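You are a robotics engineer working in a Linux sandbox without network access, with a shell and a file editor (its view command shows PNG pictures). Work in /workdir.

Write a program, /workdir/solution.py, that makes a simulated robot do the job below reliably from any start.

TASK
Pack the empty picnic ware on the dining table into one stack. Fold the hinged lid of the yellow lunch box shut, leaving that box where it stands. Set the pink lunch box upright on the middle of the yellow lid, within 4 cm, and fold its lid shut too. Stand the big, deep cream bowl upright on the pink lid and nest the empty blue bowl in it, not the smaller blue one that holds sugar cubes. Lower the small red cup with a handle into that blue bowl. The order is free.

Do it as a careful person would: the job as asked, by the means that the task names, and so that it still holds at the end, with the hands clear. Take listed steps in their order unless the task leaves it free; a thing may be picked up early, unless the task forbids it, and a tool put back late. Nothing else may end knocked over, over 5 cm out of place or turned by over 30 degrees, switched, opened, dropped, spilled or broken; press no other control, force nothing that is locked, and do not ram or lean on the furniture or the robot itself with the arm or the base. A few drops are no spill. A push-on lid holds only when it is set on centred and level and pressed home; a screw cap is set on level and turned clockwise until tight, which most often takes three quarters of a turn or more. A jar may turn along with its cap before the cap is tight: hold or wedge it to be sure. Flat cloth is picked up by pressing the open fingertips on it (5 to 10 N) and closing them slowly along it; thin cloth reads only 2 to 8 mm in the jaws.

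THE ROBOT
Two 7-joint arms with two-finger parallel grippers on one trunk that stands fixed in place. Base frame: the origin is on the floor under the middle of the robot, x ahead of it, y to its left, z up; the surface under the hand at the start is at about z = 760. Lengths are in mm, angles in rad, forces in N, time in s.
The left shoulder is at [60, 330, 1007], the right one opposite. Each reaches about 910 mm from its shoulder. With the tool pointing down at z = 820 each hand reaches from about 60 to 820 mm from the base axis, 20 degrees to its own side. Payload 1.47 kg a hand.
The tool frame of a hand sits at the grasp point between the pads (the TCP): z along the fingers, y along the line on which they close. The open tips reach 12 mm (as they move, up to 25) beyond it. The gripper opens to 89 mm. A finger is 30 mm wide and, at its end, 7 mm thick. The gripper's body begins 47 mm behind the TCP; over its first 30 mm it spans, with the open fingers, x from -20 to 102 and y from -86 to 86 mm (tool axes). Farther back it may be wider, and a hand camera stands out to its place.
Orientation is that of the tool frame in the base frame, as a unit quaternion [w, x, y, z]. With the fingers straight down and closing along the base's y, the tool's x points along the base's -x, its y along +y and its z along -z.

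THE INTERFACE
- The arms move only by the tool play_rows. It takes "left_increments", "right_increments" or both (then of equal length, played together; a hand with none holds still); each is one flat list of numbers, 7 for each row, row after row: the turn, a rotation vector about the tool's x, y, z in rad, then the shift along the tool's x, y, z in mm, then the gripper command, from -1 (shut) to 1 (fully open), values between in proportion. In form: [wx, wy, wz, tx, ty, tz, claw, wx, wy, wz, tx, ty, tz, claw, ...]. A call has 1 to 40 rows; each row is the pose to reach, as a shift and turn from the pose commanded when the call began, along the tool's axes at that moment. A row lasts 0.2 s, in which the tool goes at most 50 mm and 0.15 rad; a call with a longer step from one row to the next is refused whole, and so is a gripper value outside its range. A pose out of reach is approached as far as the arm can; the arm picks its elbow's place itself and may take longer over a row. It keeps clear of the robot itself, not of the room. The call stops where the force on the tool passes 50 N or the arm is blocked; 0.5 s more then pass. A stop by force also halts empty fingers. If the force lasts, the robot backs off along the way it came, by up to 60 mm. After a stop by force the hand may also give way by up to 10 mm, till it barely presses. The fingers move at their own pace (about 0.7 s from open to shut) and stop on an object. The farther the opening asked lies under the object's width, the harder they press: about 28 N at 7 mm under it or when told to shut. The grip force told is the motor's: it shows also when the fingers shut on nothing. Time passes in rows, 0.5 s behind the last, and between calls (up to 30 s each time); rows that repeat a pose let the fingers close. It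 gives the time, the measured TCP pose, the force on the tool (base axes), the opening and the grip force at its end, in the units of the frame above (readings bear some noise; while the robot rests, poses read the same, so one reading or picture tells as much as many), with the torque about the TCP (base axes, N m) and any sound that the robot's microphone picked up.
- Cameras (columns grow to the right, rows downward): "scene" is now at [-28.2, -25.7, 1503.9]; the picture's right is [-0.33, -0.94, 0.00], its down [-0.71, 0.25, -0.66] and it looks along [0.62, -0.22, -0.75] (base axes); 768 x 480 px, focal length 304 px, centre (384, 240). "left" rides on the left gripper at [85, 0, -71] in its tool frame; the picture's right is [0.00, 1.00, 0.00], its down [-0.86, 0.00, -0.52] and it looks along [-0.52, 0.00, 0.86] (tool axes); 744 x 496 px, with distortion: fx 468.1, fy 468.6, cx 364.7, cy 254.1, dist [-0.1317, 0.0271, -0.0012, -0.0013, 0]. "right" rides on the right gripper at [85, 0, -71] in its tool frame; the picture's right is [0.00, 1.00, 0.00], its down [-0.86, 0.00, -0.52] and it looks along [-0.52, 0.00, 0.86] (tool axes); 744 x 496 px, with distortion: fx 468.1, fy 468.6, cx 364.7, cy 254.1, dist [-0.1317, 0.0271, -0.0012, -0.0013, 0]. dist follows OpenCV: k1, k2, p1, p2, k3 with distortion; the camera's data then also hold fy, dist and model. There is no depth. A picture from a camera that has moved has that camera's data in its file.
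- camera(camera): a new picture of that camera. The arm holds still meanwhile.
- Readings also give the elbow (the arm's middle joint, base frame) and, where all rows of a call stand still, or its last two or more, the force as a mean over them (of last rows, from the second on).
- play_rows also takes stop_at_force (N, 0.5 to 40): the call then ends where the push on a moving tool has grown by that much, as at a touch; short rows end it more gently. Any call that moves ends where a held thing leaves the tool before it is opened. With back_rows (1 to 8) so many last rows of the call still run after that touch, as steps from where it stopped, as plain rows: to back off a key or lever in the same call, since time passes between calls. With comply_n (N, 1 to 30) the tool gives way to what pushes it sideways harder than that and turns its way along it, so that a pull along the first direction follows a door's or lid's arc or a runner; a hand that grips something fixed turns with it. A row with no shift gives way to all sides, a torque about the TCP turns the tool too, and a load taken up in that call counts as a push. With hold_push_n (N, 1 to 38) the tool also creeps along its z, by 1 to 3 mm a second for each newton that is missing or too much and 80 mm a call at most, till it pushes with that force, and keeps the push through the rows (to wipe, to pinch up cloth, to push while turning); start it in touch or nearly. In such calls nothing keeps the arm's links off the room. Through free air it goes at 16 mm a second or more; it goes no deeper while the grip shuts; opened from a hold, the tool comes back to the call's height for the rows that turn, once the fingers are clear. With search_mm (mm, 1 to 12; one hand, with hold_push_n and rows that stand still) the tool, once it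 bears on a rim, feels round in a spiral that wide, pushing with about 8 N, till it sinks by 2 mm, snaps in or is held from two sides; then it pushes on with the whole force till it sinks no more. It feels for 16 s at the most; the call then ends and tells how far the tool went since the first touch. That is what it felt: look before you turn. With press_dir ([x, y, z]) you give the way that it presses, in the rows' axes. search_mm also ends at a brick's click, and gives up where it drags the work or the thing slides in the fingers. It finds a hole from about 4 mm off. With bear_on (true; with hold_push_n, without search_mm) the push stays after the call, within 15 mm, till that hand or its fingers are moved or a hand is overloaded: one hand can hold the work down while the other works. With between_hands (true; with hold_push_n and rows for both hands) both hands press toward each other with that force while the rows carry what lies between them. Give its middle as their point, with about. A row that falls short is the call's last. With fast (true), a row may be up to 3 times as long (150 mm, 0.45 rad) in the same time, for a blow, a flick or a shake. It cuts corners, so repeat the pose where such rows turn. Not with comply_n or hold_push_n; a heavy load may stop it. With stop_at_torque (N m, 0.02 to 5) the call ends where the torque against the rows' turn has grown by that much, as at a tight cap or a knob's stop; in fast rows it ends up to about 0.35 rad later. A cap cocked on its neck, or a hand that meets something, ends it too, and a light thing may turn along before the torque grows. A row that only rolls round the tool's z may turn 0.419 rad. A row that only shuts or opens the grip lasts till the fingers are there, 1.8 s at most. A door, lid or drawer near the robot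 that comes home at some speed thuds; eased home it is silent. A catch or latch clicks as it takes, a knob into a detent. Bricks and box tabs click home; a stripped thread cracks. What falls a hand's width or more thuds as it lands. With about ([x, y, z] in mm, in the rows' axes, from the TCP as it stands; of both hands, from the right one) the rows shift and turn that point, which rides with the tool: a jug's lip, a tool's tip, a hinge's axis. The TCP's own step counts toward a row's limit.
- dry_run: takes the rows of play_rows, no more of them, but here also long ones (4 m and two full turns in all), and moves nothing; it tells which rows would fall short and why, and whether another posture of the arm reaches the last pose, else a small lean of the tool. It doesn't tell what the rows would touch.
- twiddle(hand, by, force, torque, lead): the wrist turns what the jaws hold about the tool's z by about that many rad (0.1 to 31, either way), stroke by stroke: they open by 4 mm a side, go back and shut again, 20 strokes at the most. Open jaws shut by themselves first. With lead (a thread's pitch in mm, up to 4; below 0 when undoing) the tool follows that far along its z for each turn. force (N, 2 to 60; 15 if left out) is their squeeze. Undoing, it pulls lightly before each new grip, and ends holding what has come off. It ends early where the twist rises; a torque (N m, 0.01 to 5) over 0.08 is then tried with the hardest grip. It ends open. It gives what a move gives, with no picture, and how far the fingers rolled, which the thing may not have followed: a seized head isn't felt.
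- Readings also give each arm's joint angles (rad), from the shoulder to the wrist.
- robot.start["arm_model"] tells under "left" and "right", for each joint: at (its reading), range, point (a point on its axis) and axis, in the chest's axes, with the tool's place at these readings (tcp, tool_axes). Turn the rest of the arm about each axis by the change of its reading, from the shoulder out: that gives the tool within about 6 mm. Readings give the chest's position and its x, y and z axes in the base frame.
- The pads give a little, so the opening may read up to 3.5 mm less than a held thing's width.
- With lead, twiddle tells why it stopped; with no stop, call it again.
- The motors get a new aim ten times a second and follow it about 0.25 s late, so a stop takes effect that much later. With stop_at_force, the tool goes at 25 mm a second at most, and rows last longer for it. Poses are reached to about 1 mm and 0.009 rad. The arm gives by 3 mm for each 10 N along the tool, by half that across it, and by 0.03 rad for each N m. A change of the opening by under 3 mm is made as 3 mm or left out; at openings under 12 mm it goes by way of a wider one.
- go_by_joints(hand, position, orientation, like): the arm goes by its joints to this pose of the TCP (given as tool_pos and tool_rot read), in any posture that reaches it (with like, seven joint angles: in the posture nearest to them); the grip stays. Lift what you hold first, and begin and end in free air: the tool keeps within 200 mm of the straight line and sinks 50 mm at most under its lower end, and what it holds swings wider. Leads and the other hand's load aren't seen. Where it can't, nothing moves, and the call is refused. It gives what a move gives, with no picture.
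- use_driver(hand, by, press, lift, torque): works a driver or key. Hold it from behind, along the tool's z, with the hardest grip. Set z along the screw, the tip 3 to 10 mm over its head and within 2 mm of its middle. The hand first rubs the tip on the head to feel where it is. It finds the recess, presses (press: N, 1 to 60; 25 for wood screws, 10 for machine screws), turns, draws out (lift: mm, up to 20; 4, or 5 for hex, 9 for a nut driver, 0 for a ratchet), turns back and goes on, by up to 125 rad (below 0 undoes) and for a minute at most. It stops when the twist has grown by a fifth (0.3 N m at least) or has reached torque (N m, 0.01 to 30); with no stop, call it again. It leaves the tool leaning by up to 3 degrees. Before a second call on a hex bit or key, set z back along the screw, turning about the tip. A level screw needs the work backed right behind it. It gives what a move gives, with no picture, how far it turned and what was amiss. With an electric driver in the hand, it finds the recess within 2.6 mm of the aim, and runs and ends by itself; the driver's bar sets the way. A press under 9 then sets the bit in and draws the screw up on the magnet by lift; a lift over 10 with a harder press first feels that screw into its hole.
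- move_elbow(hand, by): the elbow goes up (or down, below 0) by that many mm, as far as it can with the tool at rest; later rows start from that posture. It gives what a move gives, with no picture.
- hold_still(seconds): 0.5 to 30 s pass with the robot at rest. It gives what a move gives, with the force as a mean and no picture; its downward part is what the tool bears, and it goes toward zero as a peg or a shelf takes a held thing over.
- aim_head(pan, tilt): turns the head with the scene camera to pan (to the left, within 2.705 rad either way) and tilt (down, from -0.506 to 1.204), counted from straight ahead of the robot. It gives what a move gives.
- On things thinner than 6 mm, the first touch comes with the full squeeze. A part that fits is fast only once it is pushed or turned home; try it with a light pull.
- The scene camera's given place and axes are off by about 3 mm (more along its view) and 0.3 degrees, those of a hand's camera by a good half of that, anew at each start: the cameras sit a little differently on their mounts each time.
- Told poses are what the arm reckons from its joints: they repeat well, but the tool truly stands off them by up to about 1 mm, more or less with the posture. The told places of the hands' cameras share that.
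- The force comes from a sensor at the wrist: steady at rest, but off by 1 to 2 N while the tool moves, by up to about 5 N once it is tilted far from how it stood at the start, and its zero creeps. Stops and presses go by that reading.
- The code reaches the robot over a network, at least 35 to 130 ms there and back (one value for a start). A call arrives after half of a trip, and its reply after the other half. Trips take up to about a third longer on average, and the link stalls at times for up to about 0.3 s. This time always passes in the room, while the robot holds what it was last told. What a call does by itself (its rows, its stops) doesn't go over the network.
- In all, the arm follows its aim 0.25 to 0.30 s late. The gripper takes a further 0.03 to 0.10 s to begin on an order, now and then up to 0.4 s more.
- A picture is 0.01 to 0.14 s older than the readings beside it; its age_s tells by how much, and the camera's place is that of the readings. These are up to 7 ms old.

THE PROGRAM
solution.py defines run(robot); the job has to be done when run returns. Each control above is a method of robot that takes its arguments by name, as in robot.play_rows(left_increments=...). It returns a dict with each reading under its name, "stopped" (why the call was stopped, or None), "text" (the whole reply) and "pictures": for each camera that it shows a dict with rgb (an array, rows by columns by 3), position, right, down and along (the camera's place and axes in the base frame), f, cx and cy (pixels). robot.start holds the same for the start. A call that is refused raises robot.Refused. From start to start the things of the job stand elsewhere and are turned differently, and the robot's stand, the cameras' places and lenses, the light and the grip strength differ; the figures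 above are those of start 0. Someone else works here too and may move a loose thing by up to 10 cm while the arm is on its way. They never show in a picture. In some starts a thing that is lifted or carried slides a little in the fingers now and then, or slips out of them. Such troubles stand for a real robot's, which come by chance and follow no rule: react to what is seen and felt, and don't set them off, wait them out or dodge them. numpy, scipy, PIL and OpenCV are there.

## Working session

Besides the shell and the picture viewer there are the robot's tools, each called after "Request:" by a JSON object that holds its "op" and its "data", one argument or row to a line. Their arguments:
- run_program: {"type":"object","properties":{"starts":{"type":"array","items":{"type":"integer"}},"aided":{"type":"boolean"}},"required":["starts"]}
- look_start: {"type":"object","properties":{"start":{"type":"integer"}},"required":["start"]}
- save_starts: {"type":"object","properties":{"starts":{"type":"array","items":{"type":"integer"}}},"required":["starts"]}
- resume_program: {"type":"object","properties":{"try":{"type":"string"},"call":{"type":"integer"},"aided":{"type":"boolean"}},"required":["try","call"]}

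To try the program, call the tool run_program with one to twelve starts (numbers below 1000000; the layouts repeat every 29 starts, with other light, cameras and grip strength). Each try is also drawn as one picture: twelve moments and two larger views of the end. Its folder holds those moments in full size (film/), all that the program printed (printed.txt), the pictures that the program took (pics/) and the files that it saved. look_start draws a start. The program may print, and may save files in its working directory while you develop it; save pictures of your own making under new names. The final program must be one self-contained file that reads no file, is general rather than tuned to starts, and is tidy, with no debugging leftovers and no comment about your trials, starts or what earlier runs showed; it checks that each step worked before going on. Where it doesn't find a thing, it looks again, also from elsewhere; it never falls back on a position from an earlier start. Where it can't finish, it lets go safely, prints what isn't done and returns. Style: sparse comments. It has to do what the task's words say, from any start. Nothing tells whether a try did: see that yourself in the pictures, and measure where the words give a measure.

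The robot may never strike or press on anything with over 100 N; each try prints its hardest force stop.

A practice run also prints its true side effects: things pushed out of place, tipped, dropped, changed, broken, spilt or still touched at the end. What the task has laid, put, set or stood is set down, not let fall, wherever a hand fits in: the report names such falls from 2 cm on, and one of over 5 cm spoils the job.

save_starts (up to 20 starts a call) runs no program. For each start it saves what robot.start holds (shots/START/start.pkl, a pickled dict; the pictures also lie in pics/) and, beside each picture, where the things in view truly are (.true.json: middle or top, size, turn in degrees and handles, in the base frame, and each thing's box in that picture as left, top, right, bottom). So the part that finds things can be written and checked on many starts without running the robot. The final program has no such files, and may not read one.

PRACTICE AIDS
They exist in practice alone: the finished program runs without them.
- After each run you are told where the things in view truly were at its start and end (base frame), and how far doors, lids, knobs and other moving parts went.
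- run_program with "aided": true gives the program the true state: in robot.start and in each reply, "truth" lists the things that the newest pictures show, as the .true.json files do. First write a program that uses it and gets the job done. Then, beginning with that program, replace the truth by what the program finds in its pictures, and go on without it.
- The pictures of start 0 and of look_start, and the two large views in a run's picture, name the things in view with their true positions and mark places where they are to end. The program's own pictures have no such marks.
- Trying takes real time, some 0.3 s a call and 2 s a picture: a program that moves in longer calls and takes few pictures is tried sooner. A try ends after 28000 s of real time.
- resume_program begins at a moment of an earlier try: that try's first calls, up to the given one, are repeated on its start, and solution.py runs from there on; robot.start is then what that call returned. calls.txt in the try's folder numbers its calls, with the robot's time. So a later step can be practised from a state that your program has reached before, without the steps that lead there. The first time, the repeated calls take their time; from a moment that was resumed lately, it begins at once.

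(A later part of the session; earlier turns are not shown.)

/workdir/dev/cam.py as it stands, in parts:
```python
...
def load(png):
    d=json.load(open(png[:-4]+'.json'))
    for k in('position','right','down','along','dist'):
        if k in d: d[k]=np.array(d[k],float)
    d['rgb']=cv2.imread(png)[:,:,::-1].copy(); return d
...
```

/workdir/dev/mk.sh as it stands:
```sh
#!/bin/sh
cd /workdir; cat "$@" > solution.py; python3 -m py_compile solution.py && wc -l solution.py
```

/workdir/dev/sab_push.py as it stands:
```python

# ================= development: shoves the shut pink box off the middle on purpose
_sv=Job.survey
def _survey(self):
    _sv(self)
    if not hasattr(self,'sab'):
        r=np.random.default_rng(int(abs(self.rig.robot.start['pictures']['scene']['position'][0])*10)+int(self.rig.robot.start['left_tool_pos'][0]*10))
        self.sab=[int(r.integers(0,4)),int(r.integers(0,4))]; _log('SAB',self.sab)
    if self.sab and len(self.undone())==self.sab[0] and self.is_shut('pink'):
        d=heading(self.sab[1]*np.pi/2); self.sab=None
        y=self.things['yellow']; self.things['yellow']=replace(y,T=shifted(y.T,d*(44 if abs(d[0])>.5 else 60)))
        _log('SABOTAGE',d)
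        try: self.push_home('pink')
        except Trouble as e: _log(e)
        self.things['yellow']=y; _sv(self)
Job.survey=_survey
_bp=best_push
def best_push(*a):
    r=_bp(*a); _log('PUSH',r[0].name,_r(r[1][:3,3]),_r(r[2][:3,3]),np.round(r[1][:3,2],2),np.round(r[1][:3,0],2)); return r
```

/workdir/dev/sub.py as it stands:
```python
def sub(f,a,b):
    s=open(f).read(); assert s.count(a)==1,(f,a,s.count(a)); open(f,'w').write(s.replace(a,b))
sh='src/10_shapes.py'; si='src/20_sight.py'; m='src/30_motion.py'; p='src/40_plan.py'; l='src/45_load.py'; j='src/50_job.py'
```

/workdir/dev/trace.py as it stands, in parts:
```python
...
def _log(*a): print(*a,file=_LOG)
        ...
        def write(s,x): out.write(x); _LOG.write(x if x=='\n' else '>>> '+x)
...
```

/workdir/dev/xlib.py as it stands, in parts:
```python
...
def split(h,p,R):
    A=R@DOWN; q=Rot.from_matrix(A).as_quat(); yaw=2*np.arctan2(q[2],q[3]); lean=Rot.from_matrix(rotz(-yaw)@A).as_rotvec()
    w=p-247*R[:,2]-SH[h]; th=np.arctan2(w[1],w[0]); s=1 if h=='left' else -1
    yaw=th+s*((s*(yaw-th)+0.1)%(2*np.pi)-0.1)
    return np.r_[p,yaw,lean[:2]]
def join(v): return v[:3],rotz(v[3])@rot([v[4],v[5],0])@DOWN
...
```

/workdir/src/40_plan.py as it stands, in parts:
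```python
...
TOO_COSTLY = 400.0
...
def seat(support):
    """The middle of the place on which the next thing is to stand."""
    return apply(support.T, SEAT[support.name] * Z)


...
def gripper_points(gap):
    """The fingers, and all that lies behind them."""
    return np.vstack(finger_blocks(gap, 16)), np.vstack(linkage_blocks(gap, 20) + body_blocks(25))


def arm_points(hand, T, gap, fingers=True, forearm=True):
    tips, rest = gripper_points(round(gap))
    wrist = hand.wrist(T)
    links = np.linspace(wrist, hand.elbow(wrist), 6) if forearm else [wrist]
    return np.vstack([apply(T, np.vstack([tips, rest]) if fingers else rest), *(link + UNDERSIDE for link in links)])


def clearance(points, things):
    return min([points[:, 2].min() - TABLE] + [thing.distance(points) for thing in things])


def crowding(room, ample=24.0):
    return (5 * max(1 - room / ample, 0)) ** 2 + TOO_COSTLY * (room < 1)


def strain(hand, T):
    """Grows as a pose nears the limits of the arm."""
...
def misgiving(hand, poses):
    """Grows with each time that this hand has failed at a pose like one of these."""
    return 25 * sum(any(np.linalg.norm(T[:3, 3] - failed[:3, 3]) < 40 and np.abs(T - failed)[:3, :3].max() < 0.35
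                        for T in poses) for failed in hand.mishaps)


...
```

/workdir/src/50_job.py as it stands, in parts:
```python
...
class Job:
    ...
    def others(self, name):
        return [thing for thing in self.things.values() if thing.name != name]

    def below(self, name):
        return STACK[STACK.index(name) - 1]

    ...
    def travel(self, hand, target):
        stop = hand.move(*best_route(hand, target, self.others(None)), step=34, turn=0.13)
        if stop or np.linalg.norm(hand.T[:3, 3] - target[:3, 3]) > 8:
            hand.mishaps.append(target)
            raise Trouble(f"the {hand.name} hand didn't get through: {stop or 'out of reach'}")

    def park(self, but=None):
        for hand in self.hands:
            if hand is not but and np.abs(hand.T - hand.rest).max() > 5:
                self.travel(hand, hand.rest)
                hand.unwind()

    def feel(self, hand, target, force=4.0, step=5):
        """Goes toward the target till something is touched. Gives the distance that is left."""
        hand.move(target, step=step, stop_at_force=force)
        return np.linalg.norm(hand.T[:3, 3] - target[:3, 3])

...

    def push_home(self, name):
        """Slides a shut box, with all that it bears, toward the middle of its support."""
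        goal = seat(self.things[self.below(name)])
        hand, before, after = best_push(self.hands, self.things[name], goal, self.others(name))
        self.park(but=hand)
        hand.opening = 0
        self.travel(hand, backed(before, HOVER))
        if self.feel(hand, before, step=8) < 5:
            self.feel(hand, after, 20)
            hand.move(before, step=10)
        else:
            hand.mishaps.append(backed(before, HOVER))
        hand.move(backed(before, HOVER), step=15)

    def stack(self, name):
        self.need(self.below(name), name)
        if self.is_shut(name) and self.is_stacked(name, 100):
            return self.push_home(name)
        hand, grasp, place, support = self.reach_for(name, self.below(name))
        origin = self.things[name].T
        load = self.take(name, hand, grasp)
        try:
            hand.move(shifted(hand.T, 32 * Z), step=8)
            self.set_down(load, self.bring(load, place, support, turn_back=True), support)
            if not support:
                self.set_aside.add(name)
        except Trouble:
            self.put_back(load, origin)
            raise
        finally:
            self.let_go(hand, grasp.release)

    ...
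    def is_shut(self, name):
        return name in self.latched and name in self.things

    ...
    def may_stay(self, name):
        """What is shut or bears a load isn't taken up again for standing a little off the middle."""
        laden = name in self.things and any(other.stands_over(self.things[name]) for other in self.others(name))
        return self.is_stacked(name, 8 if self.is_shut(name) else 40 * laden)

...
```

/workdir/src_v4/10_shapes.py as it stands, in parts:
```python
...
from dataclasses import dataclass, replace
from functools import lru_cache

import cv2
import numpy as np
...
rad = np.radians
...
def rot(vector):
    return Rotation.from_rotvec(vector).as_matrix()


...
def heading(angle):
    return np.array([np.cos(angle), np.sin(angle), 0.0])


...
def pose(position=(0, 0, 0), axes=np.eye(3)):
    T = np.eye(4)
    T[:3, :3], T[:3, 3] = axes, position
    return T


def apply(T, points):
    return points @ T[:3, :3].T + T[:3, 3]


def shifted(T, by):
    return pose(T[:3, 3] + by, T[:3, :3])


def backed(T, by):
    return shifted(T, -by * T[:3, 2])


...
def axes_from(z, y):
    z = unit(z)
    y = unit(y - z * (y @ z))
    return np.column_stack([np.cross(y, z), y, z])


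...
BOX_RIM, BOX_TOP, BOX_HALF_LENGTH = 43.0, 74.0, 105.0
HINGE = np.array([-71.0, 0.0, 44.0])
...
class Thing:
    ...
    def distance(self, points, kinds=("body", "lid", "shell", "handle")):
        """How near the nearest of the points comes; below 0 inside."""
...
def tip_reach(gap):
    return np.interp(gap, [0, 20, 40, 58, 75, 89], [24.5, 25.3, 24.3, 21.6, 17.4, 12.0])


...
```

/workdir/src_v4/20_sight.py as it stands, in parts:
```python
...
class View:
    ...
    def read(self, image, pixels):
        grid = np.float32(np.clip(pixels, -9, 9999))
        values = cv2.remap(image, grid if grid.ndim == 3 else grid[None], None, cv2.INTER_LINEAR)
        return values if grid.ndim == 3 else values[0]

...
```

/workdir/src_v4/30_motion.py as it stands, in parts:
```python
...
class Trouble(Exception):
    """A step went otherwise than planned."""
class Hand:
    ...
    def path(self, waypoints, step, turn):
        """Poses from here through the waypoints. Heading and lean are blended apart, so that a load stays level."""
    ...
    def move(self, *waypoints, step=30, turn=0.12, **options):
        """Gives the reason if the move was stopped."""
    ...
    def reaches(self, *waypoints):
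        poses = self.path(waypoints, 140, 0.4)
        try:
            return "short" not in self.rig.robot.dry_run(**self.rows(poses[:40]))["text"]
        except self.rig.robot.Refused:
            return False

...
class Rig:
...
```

Request:
{"op": "run_program", "data": {
  "starts": [88,1,2,3,4,5,6,7],
  "aided": true
}}

```text
start 88: the program ran to its end; ended at 261 s after 149 calls; force stops 0; side effects: none; picture: runs/029_start88/film.png
truly, at the start (base frame, mm): lunch box lid middle [278.0, -200.0, 870.0], turned to 105.0 degrees (shut 0.0, open 105.0); lunch box middle [305.0, 287.0, 781.0], turned 157.0 degrees; second lunch box lid middle [261.0, 184.0, 870.0], turned to 105.0 degrees (shut 0.0, open 105.0); mixing bowl middle [575.0, -165.0, 795.0], turned 171.0 degrees; soup bowl middle [571.0, 37.0, 791.0], turned 97.0 degrees; coffee cup middle [578.0, 251.0, 788.0], turned 93.0 degrees; lunch box middle [390.0, -200.0, 781.0], turned 90.0 degrees
truly, at the end (base frame, mm): lunch box lid middle [392.0, -200.0, 827.0], turned to -0.0 degrees (shut 0.0, open 105.0); lunch box middle [390.0, -201.0, 856.0], turned 89.0 degrees; second lunch box lid middle [393.0, -201.0, 901.0], turned to -0.0 degrees (shut 0.0, open 105.0); mixing bowl middle [389.0, -203.0, 944.0], turned 151.0 degrees; soup bowl middle [386.0, -206.0, 944.0], turned 102.0 degrees; coffee cup middle [382.0, -200.0, 947.0], turned 119.0 degrees; nutcracker lever middle [580.0, 528.0, 939.0], turned to 0.0 degrees (shut 0.0, open 60.0); music box lid middle [568.0, -530.0, 840.0], turned to -0.0 degrees (shut 0.0, open 100.0)
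truly, parts that move: lunch box lid turns from 0 (shut) to 105 (open) degrees: 105 at the start, -0 to 105 on the way, -0 at the end; second lunch box lid turns from 0 (shut) to 105 (open) degrees: 105 at the start, -0 to 105 on the way, -0 at the end; nutcracker lever turns from 0 (shut) to 60 (open) degrees: 0 at the start, 0 to 0 on the way, 0 at the end; music box lid turns from 0 (shut) to 100 (open) degrees: -0 at the start, -0 to -0 on the way, -0 at the end; coffee mill crank turns from 0 (shut) to 360 (open) degrees: 0 at the start, 0 to 0 on the way, 0 at the end; music box crank turns from 0 (shut) to 360 (open) degrees: 0 at the start, 0 to 0 on the way, 0 at the end; soda stand head slides from 0 (shut) to 150 (open) mm: 0 at the start, 0 to 0 on the way, 0 at the end; soda siphon stand gas button slides from 0 (shut) to 6 (open) mm: -0 at the start, -0 to -0 on the way, -0 at the end
Done.

start 1: the program ran to its end; ended at 300 s after 159 calls; force stops 0; side effects: none; picture: runs/029_start1/film.png
truly, at the start (base frame, mm): lunch box lid middle [278.0, -200.0, 870.0], turned to 105.0 degrees (shut 0.0, open 105.0); lunch box middle [305.0, 287.0, 781.0], turned 157.0 degrees; second lunch box lid middle [261.0, 184.0, 870.0], turned to 105.0 degrees (shut 0.0, open 105.0); mixing bowl middle [575.0, -165.0, 795.0], turned 171.0 degrees; soup bowl middle [571.0, 37.0, 791.0], turned 97.0 degrees; coffee cup middle [578.0, 251.0, 788.0], turned 93.0 degrees; lunch box middle [390.0, -200.0, 781.0], turned 90.0 degrees
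truly, at the end (base frame, mm): lunch box lid middle [392.0, -200.0, 827.0], turned to -0.0 degrees (shut 0.0, open 105.0); lunch box middle [389.0, -191.0, 856.0], turned 90.0 degrees; second lunch box lid middle [392.0, -191.0, 901.0], turned to -0.0 degrees (shut 0.0, open 105.0); mixing bowl middle [389.0, -192.0, 944.0], turned 173.0 degrees; soup bowl middle [385.0, -192.0, 944.0], turned 95.0 degrees; coffee cup middle [382.0, -186.0, 947.0], turned 121.0 degrees; nutcracker lever middle [580.0, 529.0, 939.0], turned to 0.0 degrees (shut 0.0, open 60.0); music box lid middle [568.0, -530.0, 840.0], turned to -0.0 degrees (shut 0.0, open 100.0)
truly, parts that move: lunch box lid turns from 0 (shut) to 105 (open) degrees: 105 at the start, -0 to 105 on the way, -0 at the end; second lunch box lid turns from 0 (shut) to 105 (open) degrees: 105 at the start, -0 to 105 on the way, -0 at the end; nutcracker lever turns from 0 (shut) to 60 (open) degrees: 0 at the start, 0 to 0 on the way, 0 at the end; music box lid turns from 0 (shut) to 100 (open) degrees: -0 at the start, -0 to -0 on the way, -0 at the end; coffee mill crank turns from 0 (shut) to 360 (open) degrees: 0 at the start, 0 to 0 on the way, 0 at the end; music box crank turns from 0 (shut) to 360 (open) degrees: 0 at the start, 0 to 0 on the way, 0 at the end; soda stand head slides from 0 (shut) to 150 (open) mm: 0 at the start, 0 to 0 on the way, 0 at the end
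Done.

start 2: the program ran to its end; ended at 307 s after 157 calls; force stops 0; side effects: none; picture: runs/029_start2/film.png
truly, at the start (base frame, mm): lunch box lid middle [328.0, -100.0, 870.0], turned to 105.0 degrees (shut 0.0, open 105.0); lunch box middle [429.0, 221.0, 781.0], turned -152.0 degrees; second lunch box lid middle [481.0, 122.0, 870.0], turned to 105.0 degrees (shut 0.0, open 105.0); mixing bowl middle [660.0, -214.0, 795.0], turned -79.0 degrees; soup bowl middle [684.0, 157.0, 791.0], turned -94.0 degrees; coffee cup middle [646.0, 326.0, 788.0], turned -149.0 degrees; lunch box middle [440.0, -100.0, 781.0], turned 90.0 degrees
truly, at the end (base frame, mm): lunch box lid middle [443.0, -100.0, 827.0], turned to -0.0 degrees (shut 0.0, open 105.0); lunch box middle [479.0, -99.0, 856.0], turned 89.0 degrees; second lunch box lid middle [482.0, -99.0, 901.0], turned to -0.0 degrees (shut 0.0, open 105.0); mixing bowl middle [478.0, -101.0, 944.0], turned -84.0 degrees; soup bowl middle [475.0, -101.0, 944.0], turned -111.0 degrees; coffee cup middle [646.0, 326.0, 788.0], turned -149.0 degrees; nutcracker lever middle [630.0, 628.0, 939.0], turned to 0.0 degrees (shut 0.0, open 60.0)
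truly, parts that move: lunch box lid turns from 0 (shut) to 105 (open) degrees: 105 at the start, -0 to 105 on the way, -0 at the end; second lunch box lid turns from 0 (shut) to 105 (open) degrees: 105 at the start, -0 to 105 on the way, -0 at the end; nutcracker lever turns from 0 (shut) to 60 (open) degrees: 0 at the start, 0 to 0 on the way, 0 at the end; music box lid turns from 0 (shut) to 100 (open) degrees: -0 at the start, -0 to -0 on the way, -0 at the end; coffee mill crank turns from 0 (shut) to 360 (open) degrees: 0 at the start, 0 to 0 on the way, 0 at the end; music box crank turns from 0 (shut) to 360 (open) degrees: 0 at the start, 0 to 0 on the way, 0 at the end; metronome weight slides from 0 (shut) to 90 (open) mm: 45 at the start, 45 to 45 on the way, 45 at the end; metronome catch slides from 0 (shut) to 20 (open) mm: 0 at the start, 0 to 0 on the way, 0 at the end
set the pink box on the yellow one: the right hand didn't get through: out of reach
set the pink box on the yellow one: the right hand didn't get through: out of reach
set the pink box on the yellow one: the right hand didn't get through: out of reach
set the pink box on the yellow one: the right hand didn't get through: out of reach
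set the pink box on the yellow one: the right hand didn't get through: out of reach
set the pink box on the yellow one: the right hand didn't get through: out of reach
set the pink box on the yellow one: the right hand didn't get through: out of reach
Not done: set the pink box on the yellow one; lower the cup into the blue bowl

start 3: the program ran to its end; ended at 290 s after 162 calls; force stops 0; side effects: none; picture: runs/029_start3/film.png
truly, at the start (base frame, mm): lunch box lid middle [278.0, -150.0, 870.0], turned to 105.0 degrees (shut 0.0, open 105.0); lunch box middle [391.0, 267.0, 781.0], turned 161.0 degrees; second lunch box lid middle [355.0, 161.0, 870.0], turned to 105.0 degrees (shut 0.0, open 105.0); mixing bowl middle [600.0, -180.0, 795.0], turned 90.0 degrees; soup bowl middle [675.0, 43.0, 791.0], turned -104.0 degrees; coffee cup middle [617.0, 201.0, 788.0], turned 145.0 degrees; lunch box middle [390.0, -150.0, 781.0], turned 90.0 degrees; soda siphon stand gas button middle [830.0, 220.0, 1170.0], slid to -0.0 (shut 0.0, open 6.0); soda stand head middle [830.0, 220.0, 1145.0], slid to 0.0 (shut 0.0, open 150.0); nutcracker lever middle [580.0, 579.0, 939.0], turned to 0.0 degrees (shut 0.0, open 60.0)
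truly, at the end (base frame, mm): lunch box lid middle [393.0, -150.0, 827.0], turned to -0.0 degrees (shut 0.0, open 105.0); lunch box middle [390.0, -142.0, 856.0], turned -89.0 degrees; second lunch box lid middle [388.0, -142.0, 901.0], turned to -0.0 degrees (shut 0.0, open 105.0); mixing bowl middle [390.0, -143.0, 944.0], turned 105.0 degrees; soup bowl middle [389.0, -145.0, 944.0], turned -78.0 degrees; coffee cup middle [382.0, -142.0, 947.0], turned 140.0 degrees; nutcracker lever middle [580.0, 579.0, 939.0], turned to 0.0 degrees (shut 0.0, open 60.0); music box lid middle [568.0, -480.0, 840.0], turned to -0.0 degrees (shut 0.0, open 100.0)
truly, parts that move: lunch box lid turns from 0 (shut) to 105 (open) degrees: 105 at the start, -0 to 105 on the way, -0 at the end; second lunch box lid turns from 0 (shut) to 105 (open) degrees: 105 at the start, -0 to 105 on the way, -0 at the end; soda siphon stand gas button slides from 0 (shut) to 6 (open) mm: -0 at the start, -0 to -0 on the way, -0 at the end; soda stand head slides from 0 (shut) to 150 (open) mm: 0 at the start, 0 to 0 on the way, 0 at the end; nutcracker lever turns from 0 (shut) to 60 (open) degrees: 0 at the start, 0 to 0 on the way, 0 at the end; music box lid turns from 0 (shut) to 100 (open) degrees: -0 at the start, -0 to -0 on the way, -0 at the end; coffee mill crank turns from 0 (shut) to 360 (open) degrees: 0 at the start, 0 to 0 on the way, 0 at the end; music box crank turns from 0 (shut) to 360 (open) degrees: 0 at the start, 0 to 0 on the way, 0 at the end
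Done.

start 4: the program ran to its end; ended at 283 s after 159 calls; force stops 0; side effects: none; picture: runs/029_start4/film.png
truly, at the start (base frame, mm): lunch box lid middle [328.0, -200.0, 870.0], turned to 105.0 degrees (shut 0.0, open 105.0); lunch box middle [399.0, 74.0, 781.0], turned 117.0 degrees; second lunch box lid middle [299.0, 24.0, 870.0], turned to 105.0 degrees (shut 0.0, open 105.0); mixing bowl middle [662.0, -261.0, 795.0], turned -173.0 degrees; soup bowl middle [667.0, 31.0, 791.0], turned -77.0 degrees; coffee cup middle [751.0, 190.0, 788.0], turned 107.0 degrees; lunch box middle [440.0, -200.0, 781.0], turned 90.0 degrees
truly, at the end (base frame, mm): lunch box lid middle [443.0, -200.0, 827.0], turned to -0.0 degrees (shut 0.0, open 105.0); lunch box middle [441.0, -199.0, 856.0], turned 91.0 degrees; second lunch box lid middle [444.0, -199.0, 901.0], turned to -0.0 degrees (shut 0.0, open 105.0); mixing bowl middle [442.0, -200.0, 944.0], turned -174.0 degrees; soup bowl middle [438.0, -203.0, 944.0], turned -69.0 degrees; coffee cup middle [439.0, -195.0, 947.0], turned 99.0 degrees; nutcracker lever middle [630.0, 529.0, 939.0], turned to 0.0 degrees (shut 0.0, open 60.0)
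truly, parts that move: lunch box lid turns from 0 (shut) to 105 (open) degrees: 105 at the start, -0 to 105 on the way, -0 at the end; second lunch box lid turns from 0 (shut) to 105 (open) degrees: 105 at the start, -0 to 105 on the way, -0 at the end; nutcracker lever turns from 0 (shut) to 60 (open) degrees: 0 at the start, 0 to 0 on the way, 0 at the end; coffee mill crank turns from 0 (shut) to 360 (open) degrees: 0 at the start, 0 to 0 on the way, 0 at the end; music box lid turns from 0 (shut) to 100 (open) degrees: -0 at the start, -0 to -0 on the way, -0 at the end; music box crank turns from 0 (shut) to 360 (open) degrees: 0 at the start, 0 to 0 on the way, 0 at the end; soda stand head slides from 0 (shut) to 150 (open) mm: 0 at the start, 0 to 0 on the way, 0 at the end; soda siphon stand gas button slides from 0 (shut) to 6 (open) mm: -0 at the start, -0 to -0 on the way, -0 at the end
Done.

start 5: the program ran to its end; ended at 324 s after 183 calls; force stops 0; side effects: none; picture: runs/029_start5/film.png
truly, at the start (base frame, mm): lunch box lid middle [278.0, -100.0, 870.0], turned to 105.0 degrees (shut 0.0, open 105.0); lunch box middle [301.0, 284.0, 781.0], turned -40.0 degrees; second lunch box lid middle [373.0, 369.0, 870.0], turned to 105.0 degrees (shut 0.0, open 105.0); mixing bowl middle [586.0, -97.0, 795.0], turned -117.0 degrees; soup bowl middle [593.0, 133.0, 791.0], turned -88.0 degrees; coffee cup middle [710.0, 279.0, 788.0], turned 97.0 degrees; lunch box middle [390.0, -100.0, 781.0], turned 90.0 degrees
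truly, at the end (base frame, mm): lunch box lid middle [393.0, -100.0, 827.0], turned to -0.0 degrees (shut 0.0, open 105.0); lunch box middle [387.0, -96.0, 856.0], turned 92.0 degrees; second lunch box lid middle [389.0, -96.0, 901.0], turned to -0.0 degrees (shut 0.0, open 105.0); mixing bowl middle [399.0, -98.0, 944.0], turned -115.0 degrees; soup bowl middle [397.0, -97.0, 944.0], turned -97.0 degrees; coffee cup middle [396.0, -88.0, 947.0], turned 100.0 degrees; nutcracker lever middle [580.0, 628.0, 939.0], turned to 0.0 degrees (shut 0.0, open 60.0); music box lid middle [568.0, -430.0, 840.0], turned to -0.0 degrees (shut 0.0, open 100.0)
truly, parts that move: lunch box lid turns from 0 (shut) to 105 (open) degrees: 105 at the start, -0 to 105 on the way, -0 at the end; second lunch box lid turns from 0 (shut) to 105 (open) degrees: 105 at the start, -0 to 105 on the way, -0 at the end; nutcracker lever turns from 0 (shut) to 60 (open) degrees: 0 at the start, 0 to 0 on the way, 0 at the end; music box lid turns from 0 (shut) to 100 (open) degrees: -0 at the start, -0 to -0 on the way, -0 at the end; coffee mill crank turns from 0 (shut) to 360 (open) degrees: 0 at the start, 0 to 0 on the way, 0 at the end; music box crank turns from 0 (shut) to 360 (open) degrees: 0 at the start, 0 to 0 on the way, 0 at the end; soda stand head slides from 0 (shut) to 150 (open) mm: 0 at the start, 0 to 0 on the way, 0 at the end; soda siphon stand gas button slides from 0 (shut) to 6 (open) mm: -0 at the start, -0 to -0 on the way, -0 at the end
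lower the cup into the blue bowl: cup slid in the fingers
Done.

start 6: the program ran to its end; ended at 307 s after 161 calls; force stops 0; side effects: none; picture: runs/029_start6/film.png
truly, at the start (base frame, mm): lunch box lid middle [278.0, -150.0, 870.0], turned to 105.0 degrees (shut 0.0, open 105.0); lunch box middle [358.0, 217.0, 781.0], turned 29.0 degrees; second lunch box lid middle [304.0, 315.0, 870.0], turned to 105.0 degrees (shut 0.0, open 105.0); mixing bowl middle [598.0, -263.0, 795.0], turned -160.0 degrees; soup bowl middle [584.0, 101.0, 791.0], turned 176.0 degrees; coffee cup middle [621.0, 310.0, 788.0], turned 137.0 degrees; music box lid middle [568.0, -480.0, 840.0], turned to -0.0 degrees (shut 0.0, open 100.0); lunch box middle [390.0, -150.0, 781.0], turned 90.0 degrees
truly, at the end (base frame, mm): lunch box lid middle [393.0, -150.0, 827.0], turned to -0.0 degrees (shut 0.0, open 105.0); lunch box middle [388.0, -145.0, 856.0], turned 90.0 degrees; second lunch box lid middle [390.0, -145.0, 901.0], turned to -0.0 degrees (shut 0.0, open 105.0); mixing bowl middle [398.0, -148.0, 944.0], turned -160.0 degrees; soup bowl middle [396.0, -150.0, 944.0], turned -178.0 degrees; coffee cup middle [391.0, -147.0, 947.0], turned 142.0 degrees; nutcracker lever middle [580.0, 578.0, 939.0], turned to 0.0 degrees (shut 0.0, open 60.0); music box lid middle [568.0, -480.0, 840.0], turned to -0.0 degrees (shut 0.0, open 100.0)
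truly, parts that move: lunch box lid turns from 0 (shut) to 105 (open) degrees: 105 at the start, -0 to 105 on the way, -0 at the end; second lunch box lid turns from 0 (shut) to 105 (open) degrees: 105 at the start, -0 to 105 on the way, -0 at the end; music box lid turns from 0 (shut) to 100 (open) degrees: -0 at the start, -0 to -0 on the way, -0 at the end; nutcracker lever turns from 0 (shut) to 60 (open) degrees: 0 at the start, 0 to 0 on the way, 0 at the end; coffee mill crank turns from 0 (shut) to 360 (open) degrees: 0 at the start, 0 to 0 on the way, 0 at the end; music box crank turns from 0 (shut) to 360 (open) degrees: 0 at the start, 0 to 0 on the way, 0 at the end; metronome weight slides from 0 (shut) to 90 (open) mm: 45 at the start, 45 to 45 on the way, 45 at the end; soda stand head slides from 0 (shut) to 150 (open) mm: 0 at the start, 0 to 0 on the way, 0 at the end
Done.

start 7: the program ran to its end; ended at 283 s after 159 calls; force stops 0; side effects: none; picture: runs/029_start7/film.png
truly, at the start (base frame, mm): lunch box lid middle [328.0, -150.0, 870.0], turned to 105.0 degrees (shut 0.0, open 105.0); lunch box middle [361.0, 316.0, 781.0], turned -19.0 degrees; second lunch box lid middle [398.0, 422.0, 870.0], turned to 105.0 degrees (shut 0.0, open 105.0); mixing bowl middle [649.0, -266.0, 795.0], turned -76.0 degrees; soup bowl middle [715.0, 137.0, 791.0], turned -95.0 degrees; coffee cup middle [706.0, 317.0, 788.0], turned -174.0 degrees
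truly, at the end (base frame, mm): lunch box lid middle [443.0, -150.0, 827.0], turned to -0.0 degrees (shut 0.0, open 105.0); lunch box middle [436.0, -153.0, 856.0], turned 91.0 degrees; second lunch box lid middle [439.0, -153.0, 901.0], turned to -0.0 degrees (shut 0.0, open 105.0); mixing bowl middle [432.0, -157.0, 944.0], turned -76.0 degrees; soup bowl middle [430.0, -157.0, 944.0], turned -102.0 degrees; coffee cup middle [422.0, -154.0, 947.0], turned 161.0 degrees; nutcracker lever middle [630.0, 578.0, 939.0], turned to 0.0 degrees (shut 0.0, open 60.0)
truly, parts that move: lunch box lid turns from 0 (shut) to 105 (open) degrees: 105 at the start, -0 to 105 on the way, -0 at the end; second lunch box lid turns from 0 (shut) to 105 (open) degrees: 105 at the start, -0 to 105 on the way, -0 at the end; nutcracker lever turns from 0 (shut) to 60 (open) degrees: 0 at the start, 0 to 0 on the way, 0 at the end; music box lid turns from 0 (shut) to 100 (open) degrees: -0 at the start, -0 to -0 on the way, -0 at the end; coffee mill crank turns from 0 (shut) to 360 (open) degrees: 0 at the start, 0 to 0 on the way, 0 at the end; music box crank turns from 0 (shut) to 360 (open) degrees: 0 at the start, 0 to 0 on the way, 0 at the end; metronome weight slides from 0 (shut) to 90 (open) mm: 45 at the start, 45 to 45 on the way, 45 at the end; soda stand head slides from 0 (shut) to 150 (open) mm: 0 at the start, 0 to 0 on the way, 0 at the end
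Done.
```

```bash
cd /workdir && grep -H "SAB\|PUSH\|no hand" runs/029_*/log.txt | cut -c1-170; echo; sed -n '/SABOTAGE/,$p' runs/029_start2/log.txt | head -50 | cut -c1-200
```

```text
runs/029_start1/log.txt:SAB [1, 1]
runs/029_start1/log.txt:SABOTAGE [6.123234e-17 1.000000e+00 0.000000e+00]
runs/029_start1/log.txt:PUSH right [388 -345 878] [389 -268 878] [ 0.    0.37 -0.93] [-0.01 -0.93 -0.37]
runs/029_start1/log.txt:PUSH left [391 4 875] [391 -68 875] [ 0.   -0.53 -0.85] [1. 0. 0.]
runs/029_start2/log.txt:SAB [1, 0]
runs/029_start2/log.txt:SABOTAGE [1. 0. 0.]
runs/029_start2/log.txt:PUSH left [321 -99 876] [387 -99 876] [ 0.53  0.   -0.85] [-0.85 -0.   -0.53]
runs/029_start2/log.txt:PUSH right [595 -100 877] [535 -99 877] [-0.37  0.01 -0.93] [ 0.93 -0.01 -0.37]
runs/029_start2/log.txt:PUSH right [595 -100 877] [534 -99 877] [-0.37  0.01 -0.93] [ 0.93 -0.01 -0.37]
runs/029_start2/log.txt:PUSH right [595 -100 877] [534 -99 877] [-0.37  0.01 -0.93] [ 0.93 -0.01 -0.37]
runs/029_start2/log.txt:PUSH right [595 -100 877] [534 -99 877] [-0.37  0.01 -0.93] [ 0.93 -0.01 -0.37]
runs/029_start2/log.txt:PUSH right [595 -100 877] [534 -99 877] [-0.37  0.01 -0.93] [ 0.93 -0.01 -0.37]
runs/029_start2/log.txt:PUSH right [595 -100 877] [535 -99 877] [-0.37  0.01 -0.93] [ 0.93 -0.01 -0.37]
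runs/029_start2/log.txt:PUSH right [595 -100 877] [534 -99 877] [-0.37  0.01 -0.93] [ 0.93 -0.01 -0.37]
runs/029_start3/log.txt:SAB [2, 1]
runs/029_start3/log.txt:SABOTAGE [6.123234e-17 1.000000e+00 0.000000e+00]
runs/029_start3/log.txt:PUSH right [391 -296 878] [390 -217 878] [-0.    0.37 -0.93] [ 0.01 -0.93 -0.37]
runs/029_start3/log.txt:PUSH left [387 61 875] [388 -13 875] [ 0.01 -0.53 -0.85] [-0.01  0.85 -0.53]
runs/029_start4/log.txt:SAB [1, 3]
runs/029_start4/log.txt:SABOTAGE [-1.8369702e-16 -1.0000000e+00  0.0000000e+00]
runs/029_start4/log.txt:PUSH right [439 -49 879] [441 -132 879] [ 0.   -0.21 -0.98] [-0.02  0.98 -0.21]
runs/029_start4/log.txt:PUSH right [447 -399 877] [446 -323 877] [-0.01  0.37 -0.93] [ 0.02 -0.93 -0.37]
runs/029_start5/log.txt:SAB [1, 2]
runs/029_start5/log.txt:SABOTAGE [-1.0000000e+00  1.2246468e-16  0.0000000e+00]
runs/029_start5/log.txt:PUSH right [511 -99 876] [443 -100 876] [-0.53 -0.01 -0.85] [ 0.85  0.01 -0.53]
runs/029_start5/log.txt:PUSH left [236 -103 877] [296 -101 877] [ 0.37  0.01 -0.93] [-0.93 -0.02 -0.37]
runs/029_start6/log.txt:SAB [2, 2]
runs/029_start6/log.txt:SABOTAGE [-1.0000000e+00  1.2246468e-16  0.0000000e+00]
runs/029_start6/log.txt:PUSH right [511 -138 876] [445 -139 876] [-0.53 -0.01 -0.85] [ 0.85  0.01 -0.53]
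runs/029_start6/log.txt:PUSH left [241 -145 877] [298 -143 877] [ 0.37  0.01 -0.93] [-0.93 -0.04 -0.37]
runs/029_start7/log.txt:SAB [0, 3]
runs/029_start7/log.txt:SABOTAGE [-1.8369702e-16 -1.0000000e+00  0.0000000e+00]
runs/029_start7/log.txt:PUSH right [438 -6 879] [439 -85 879] [ 0.   -0.21 -0.98] [-0.01  0.98 -0.21]
runs/029_start7/log.txt:PUSH right [441 -353 877] [441 -276 877] [-0.    0.37 -0.93] [ 0.01 -0.93 -0.37]
runs/029_start88/log.txt:SAB [0, 0]
runs/029_start88/log.txt:SABOTAGE [1. 0. 0.]
runs/029_start88/log.txt:PUSH left [275 -202 878] [339 -202 878] [ 0.37 -0.   -0.93] [-0.93  0.01 -0.37]

SABOTAGE [1. 0. 0.]
PUSH left [321 -99 876] [387 -99 876] [ 0.53  0.   -0.85] [-0.85 -0.   -0.53]
   #109 t205 l n40 [265 -70 1066] F[-0.2, 0.3, 0.2] g0.0  
   #110 t207 l n5 [263 -99 968] F[-0.3, 0.1, 0.3] g0.0  
   #111 t212 l n14 [322 -100 876] F[-0.3, 0.1, 0.7] g0.0 stop=4.0 
   #112 t215 l n14 [387 -99 876] F[-2.2, 0.2, 0.2] g0.0 stop=20 
   #113 t217 l n7 [321 -99 876] F[0.2, 0.0, 0.4] g0.0  
   #114 t220 l n8 [263 -100 970] F[0.0, 0.2, 0.2] g0.0  
   #115 t228 l n40 [308 443 1175] F[-0.2, -0.1, 0.5] g0.0  
   #116 t230 l n5 [311 500 1190] F[0.1, -0.2, 0.4] g0.0  
 see #119 cup[644 326 787] t0 y-149 m86 T[646 326 788] t0 y-148
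 see #119 blue[475 -102 943] t0 m92 T[475 -101 944] t0
 see #119 cream[478 -102 943] t0 m57 T[478 -101 944] t0
 see #119 pink[481 -98 854] t0 y-1 lid0 m74 T[479 -99 856] y-1 lid-0 t0
 see #119 yellow[440 -98 781] t0 y0 lid0 m64 T[440 -100 782] y0 lid-0
PUSH right [595 -100 877] [535 -99 877] [-0.37  0.01 -0.93] [ 0.93 -0.01 -0.37]
   #120 t236 r n22 [568 -97 1061] F[0.7, -0.1, -1.4] g0.0  right hand out of reach, approached as far as the arm can: row 18 (row 18: the arm is stretched; short by 8.0 mm and 0.035 rad)
>>> set the pink box on the yellow one: the right hand didn't get through: out of reach
   #121 t241 r n18 [311 -502 1190] F[-0.9, 0.2, 0.7] g0.0  
 see #124 cup[644 326 787] t0 y-148 m84 T[646 326 788] t0 y-148
 see #124 blue[476 -102 943] t0 m88 T[475 -101 944] t0
 see #124 yellow[440 -98 781] t0 y0 lid0 m64 T[440 -100 782] y0 lid-0
PUSH right [595 -100 877] [534 -99 877] [-0.37  0.01 -0.93] [ 0.93 -0.01 -0.37]
   #125 t247 r n22 [566 -94 1062] F[0.9, -0.4, -1.3] g0.0  right hand out of reach, approached as far as the arm can: row 18 (row 18: the arm is stretched; short by 7.0 mm and 0.035 rad)
>>> set the pink box on the yellow one: the right hand didn't get through: out of reach
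   #126 t252 r n19 [311 -501 1191] F[-0.7, 0.0, 0.8] g0.0  
 see #129 cup[644 326 787] t0 y-149 m84 T[646 326 788] t0 y-148
 see #129 blue[476 -102 943] t0 m88 T[475 -101 944] t0
 see #129 yellow[440 -98 781] t0 y0 lid0 m65 T[440 -100 782] y0 lid-0
PUSH right [595 -100 877] [534 -99 877] [-0.37  0.01 -0.93] [ 0.93 -0.01 -0.37]
   #130 t257 r n22 [567 -95 1060] F[0.7, -0.5, -1.5] g0.0  right hand out of reach, approached as far as the arm can: row 18 (row 18: the arm is stretched; short by 7.0 mm and 0.035 rad)
>>> set the pink box on the yellow one: the right hand didn't get through: out of reach
   #131 t262 r n19 [310 -501 1191] F[-1.1, -0.2, 1.0] g0.0  
 see #134 cup[644 326 787] t0 y-148 m85 T[646 326 788] t0 y-148
 see #134 blue[477 -102 943] t0 m88 T[475 -101 944] t0
 see #134 yellow[440 -98 781] t0 y0 lid0 m65 T[440 -100 782] y0 lid-0
PUSH right [595 -100 877] [534 -99 877] [-0.37  0.01 -0.93] [ 0.93 -0.01 -0.37]
   #135 t268 r n22 [568 -99 1059] F[0.9, -0.2, -1.3] g0.0  right hand out of reach, approached as far as the arm can: row 18 (row 18: the arm is stretched; short by 8.0 mm and 0.035 rad)
>>> set the pink box on the yellow one: the right hand didn't get through: out of reach
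   #136 t274 r n18 [313 -500 1189] F[-1.1, 0.1, 0.8] g0.0  
 see #139 cup[644 326 787] t0 y-149 m84 T[646 326 788] t0 y-148
 see #139 blue[476 -102 943] t0 m88 T[475 -101 944] t0
 see #139 yellow[440 -98 781] t0 y0 lid0 m64 T[440 -100 782] y0 lid-0
PUSH right [595 -100 877] [534 -99 877] [-0.37  0.01 -0.93] [ 0.93 -0.01 -0.37]
   #140 t280 r n22 [567 -97 1061] F[0.8, 0.0, -1.3] g0.0  right hand out of reach, approached as far as the arm can: row 18 (row 18: the arm is stretched; short by 7.0 mm and 0.017 rad)
>>> set the pink box on the yellow one: the right hand didn't get through: out of reach
   #141 t285 r n19 [308 -499 1191] F[-0.8, 0.2, 0.8] g0.0  
 see #144 cup[644 326 787] t0 y-148 m85 T[646 326 788] t0 y-148
 see #144 blue[477 -102 943] t0 m88 T[475 -101 944] t0
 see #144 yellow[440 -98 781] t0 y0 lid0 m65 T[440 -100 782] y0 lid-0
```

```bash
cd /workdir && python3 - <<'E'
exec(open('dev/sub.py').read())
s=open(p).read(); i=s.index('def best_push')
s=s[:i]+'''def pushes(hands, box, goal, others):
    """Ways for shut fingers to push a box toward the goal, each as cost, hand and three poses: above, before, after."""
    error = apply(np.linalg.inv(box.T), goal)
    k = np.argmax(np.abs(error[:2]))
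    inward, along = np.sign(error[k]) * box.T[:3, k], box.T[:3, 1 - k]
    wall = box.at + 22 * Z - (BOX_HALF_LENGTH if k else -HINGE[0]) * inward
    for lean, sideways, turn in product(rad([8, 20, 32]), rad([0, -25, 25]), rad([0, 90, 180, 270])):
        fingers = inward * np.tan(lean) + along * np.tan(sideways) - Z
        T = backed(pose(wall, axes_from(fingers, inward) @ rot(turn * Z)), tip_reach(0))
        touch = shifted(T, -((apply(T, gripper_points(0)[0]) - wall) @ inward).max() * inward)
        poses = backed(shifted(touch, -15 * inward), 60), shifted(touch, -15 * inward), shifted(touch, error[k] * box.T[:3, k])
        for hand in hands:
            room = min(clearance(arm_points(hand, T, 0), others) for T in (*poses[:2], touch))
            cost = crowding(room) + crowding(box.distance(arm_points(hand, touch, 0, fingers=False)), 12)
            cost += max(strain(hand, T) for T in poses) + misgiving(hand, poses) + abs(sideways)
            if cost < TOO_COSTLY:
                yield cost, hand, *poses

'''
s=s.replace('''        poses = backed(shifted(touch, -15 * inward), 60), shifted(touch, -15 * inward), shifted(touch, error[k] * box.T[:3, k])
''','''        before = shifted(touch, -15 * inward)
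        poses = backed(before, 60), before, shifted(touch, abs(error[k]) * inward)
''')
open(p,'w').write(s)
sub(sh,'from functools import lru_cache\n','from functools import lru_cache\nfrom itertools import product\n')
s=open(j).read(); a=s.index('    def push_home'); b=s.index('    def stack(self')
s=s[:a]+'''    def push_home(self, name):
        """Slides a shut box, with all that it bears, toward the middle of its support."""
        ways = pushes(self.hands, self.things[name], seat(self.things[self.below(name)]), self.others(name))
        for _, hand, above, before, after in sorted(ways, key=lambda way: way[0])[:12]:
            if hand.reaches(above, before, after):
                break
        else:
            raise Trouble(f"no hand can push {name}")
        self.park(but=hand)
        hand.opening = 0
        self.travel(hand, above)
        if self.feel(hand, before, step=8) < 5:
            self.feel(hand, after, 12)
            hand.move(before, step=10)
        else:
            hand.mishaps.append(before)
        hand.move(above, step=15)

'''+s[b:]
s=s.replace('8 if self.is_shut(name) else','10 if self.is_shut(name) else')
open(j,'w').write(s)
s=open('dev/sab_push.py').read(); s=s[:s.index('_bp=best_push')]
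s=s.replace("_log('SAB',self.sab)","self.sab[1]=0; _log('SAB',self.sab)").replace("44 if","46 if")
open('dev/sab_push.py','w').write(s)
E
cat > dev/t13.py <<'E'
import sys; sys.path.insert(0,'/workdir')
import pickle,numpy as np
exec(''.join(open(f'/workdir/src/{n}.py').read() for n in('10_shapes','20_sight','30_motion','40_plan')))
class R: 
    start=pickle.load(open(sorted(__import__('glob').glob('/workdir/shots/*/start.pkl'))[0],'rb'))
rig=Rig(R)
for x in (390,440,490):
  for y in(-100,-200):
    row=[]
    for d in np.arange(4)*np.pi/2:
        at=np.array([x,y,834.])+45*heading(d)
        T={'yellow':Thing('yellow',pose([x,y,760])),'cream':Thing('cream',pose(at+74*Z)),'blue':Thing('blue',pose(at+79*Z))}
        W=sorted(pushes(rig.hands,Thing('pink',pose(at)),np.array([x,y,834.]),list(T.values())),key=lambda w:w[0])
        row.append('%s %.0f %s'%(W[0][1].name,W[0][0],np.round(W[0][3][:3,2],2)) if W else 'none')
    print(x,y,row)
E
python3 dev/t13.py
```

```text
390 -100 ['right 6 [-0.49  0.37 -0.79]', 'left 1 [ 0.   -0.53 -0.85]', 'right 2 [ 0.49 -0.37 -0.79]', 'right 1 [ 0.    0.34 -0.94]']
390 -200 ['right 5 [-0.49  0.37 -0.79]', 'right 1 [ 0.4  -0.31 -0.86]', 'left 13 [ 0.31 -0.4  -0.86]', 'right 1 [ 0.    0.34 -0.94]']
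440 -100 ['right 15 [-0.31  0.4  -0.86]', 'left 1 [ 0.   -0.53 -0.85]', 'left 2 [ 0.49 -0.37 -0.79]', 'right 1 [ 0.    0.34 -0.94]']
440 -200 ['right 14 [-0.31  0.4  -0.86]', 'left 1 [ 0.   -0.53 -0.85]', 'left 3 [ 0.49 -0.37 -0.79]', 'right 1 [ 0.    0.34 -0.94]']
490 -100 ['right 26 [-0.31  0.4  -0.86]', 'left 1 [ 0.   -0.53 -0.85]', 'left 1 [ 0.53  0.   -0.85]', 'right 1 [ 0.    0.34 -0.94]']
490 -200 ['right 25 [-0.31  0.4  -0.86]', 'left 1 [ 0.   -0.53 -0.85]', 'left 3 [ 0.49 -0.37 -0.79]', 'right 1 [ 0.4   0.31 -0.86]']
```

```bash
cd /workdir && dev/mk.sh src/*.py dev/trace.py dev/sab_push.py && python3 - <<'E'
import json,glob
for d in sorted(glob.glob('shots/*'),key=lambda d:int(d.split('/')[1]))[:29]:
    L=[t for f in glob.glob(d+'/pics/*.true.json') for t in (lambda j:j if isinstance(j,list) else j.get('things',[]))(json.load(open(f)))]
    y=[t for t in L if t['name']=='lunch box lid']
    print(d.split('/')[1],y[0]['pivot'][:2] if y else None,end='; ')
E
```

```text
1476 solution.py
0 [419.0, -200.0]; 1 [319.0, -200.0]; 2 [369.0, -100.0]; 3 [319.0, -150.0]; 4 [369.0, -200.0]; 5 [319.0, -100.0]; 6 [319.0, -150.0]; 7 [369.0, -150.0]; 8 [369.0, -150.0]; 9 [369.0, -200.0]; 10 [419.0, -100.0]; 11 [319.0, -100.0]; 12 [319.0, -200.0]; 13 [369.0, -150.0]; 14 [419.0, -150.0]; 15 [319.0, -150.0]; 16 [319.0, -150.0]; 17 [419.0, -150.0]; 18 [369.0, -150.0]; 19 [369.0, -150.0]; 20 [419.0, -200.0]; 21 [319.0, -100.0]; 22 [369.0, -150.0]; 23 [319.0, -150.0]; 24 [369.0, -150.0]; 25 [319.0, -150.0]; 26 [369.0, -200.0]; 27 [369.0, -150.0]; 28 [369.0, -200.0]; 
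```

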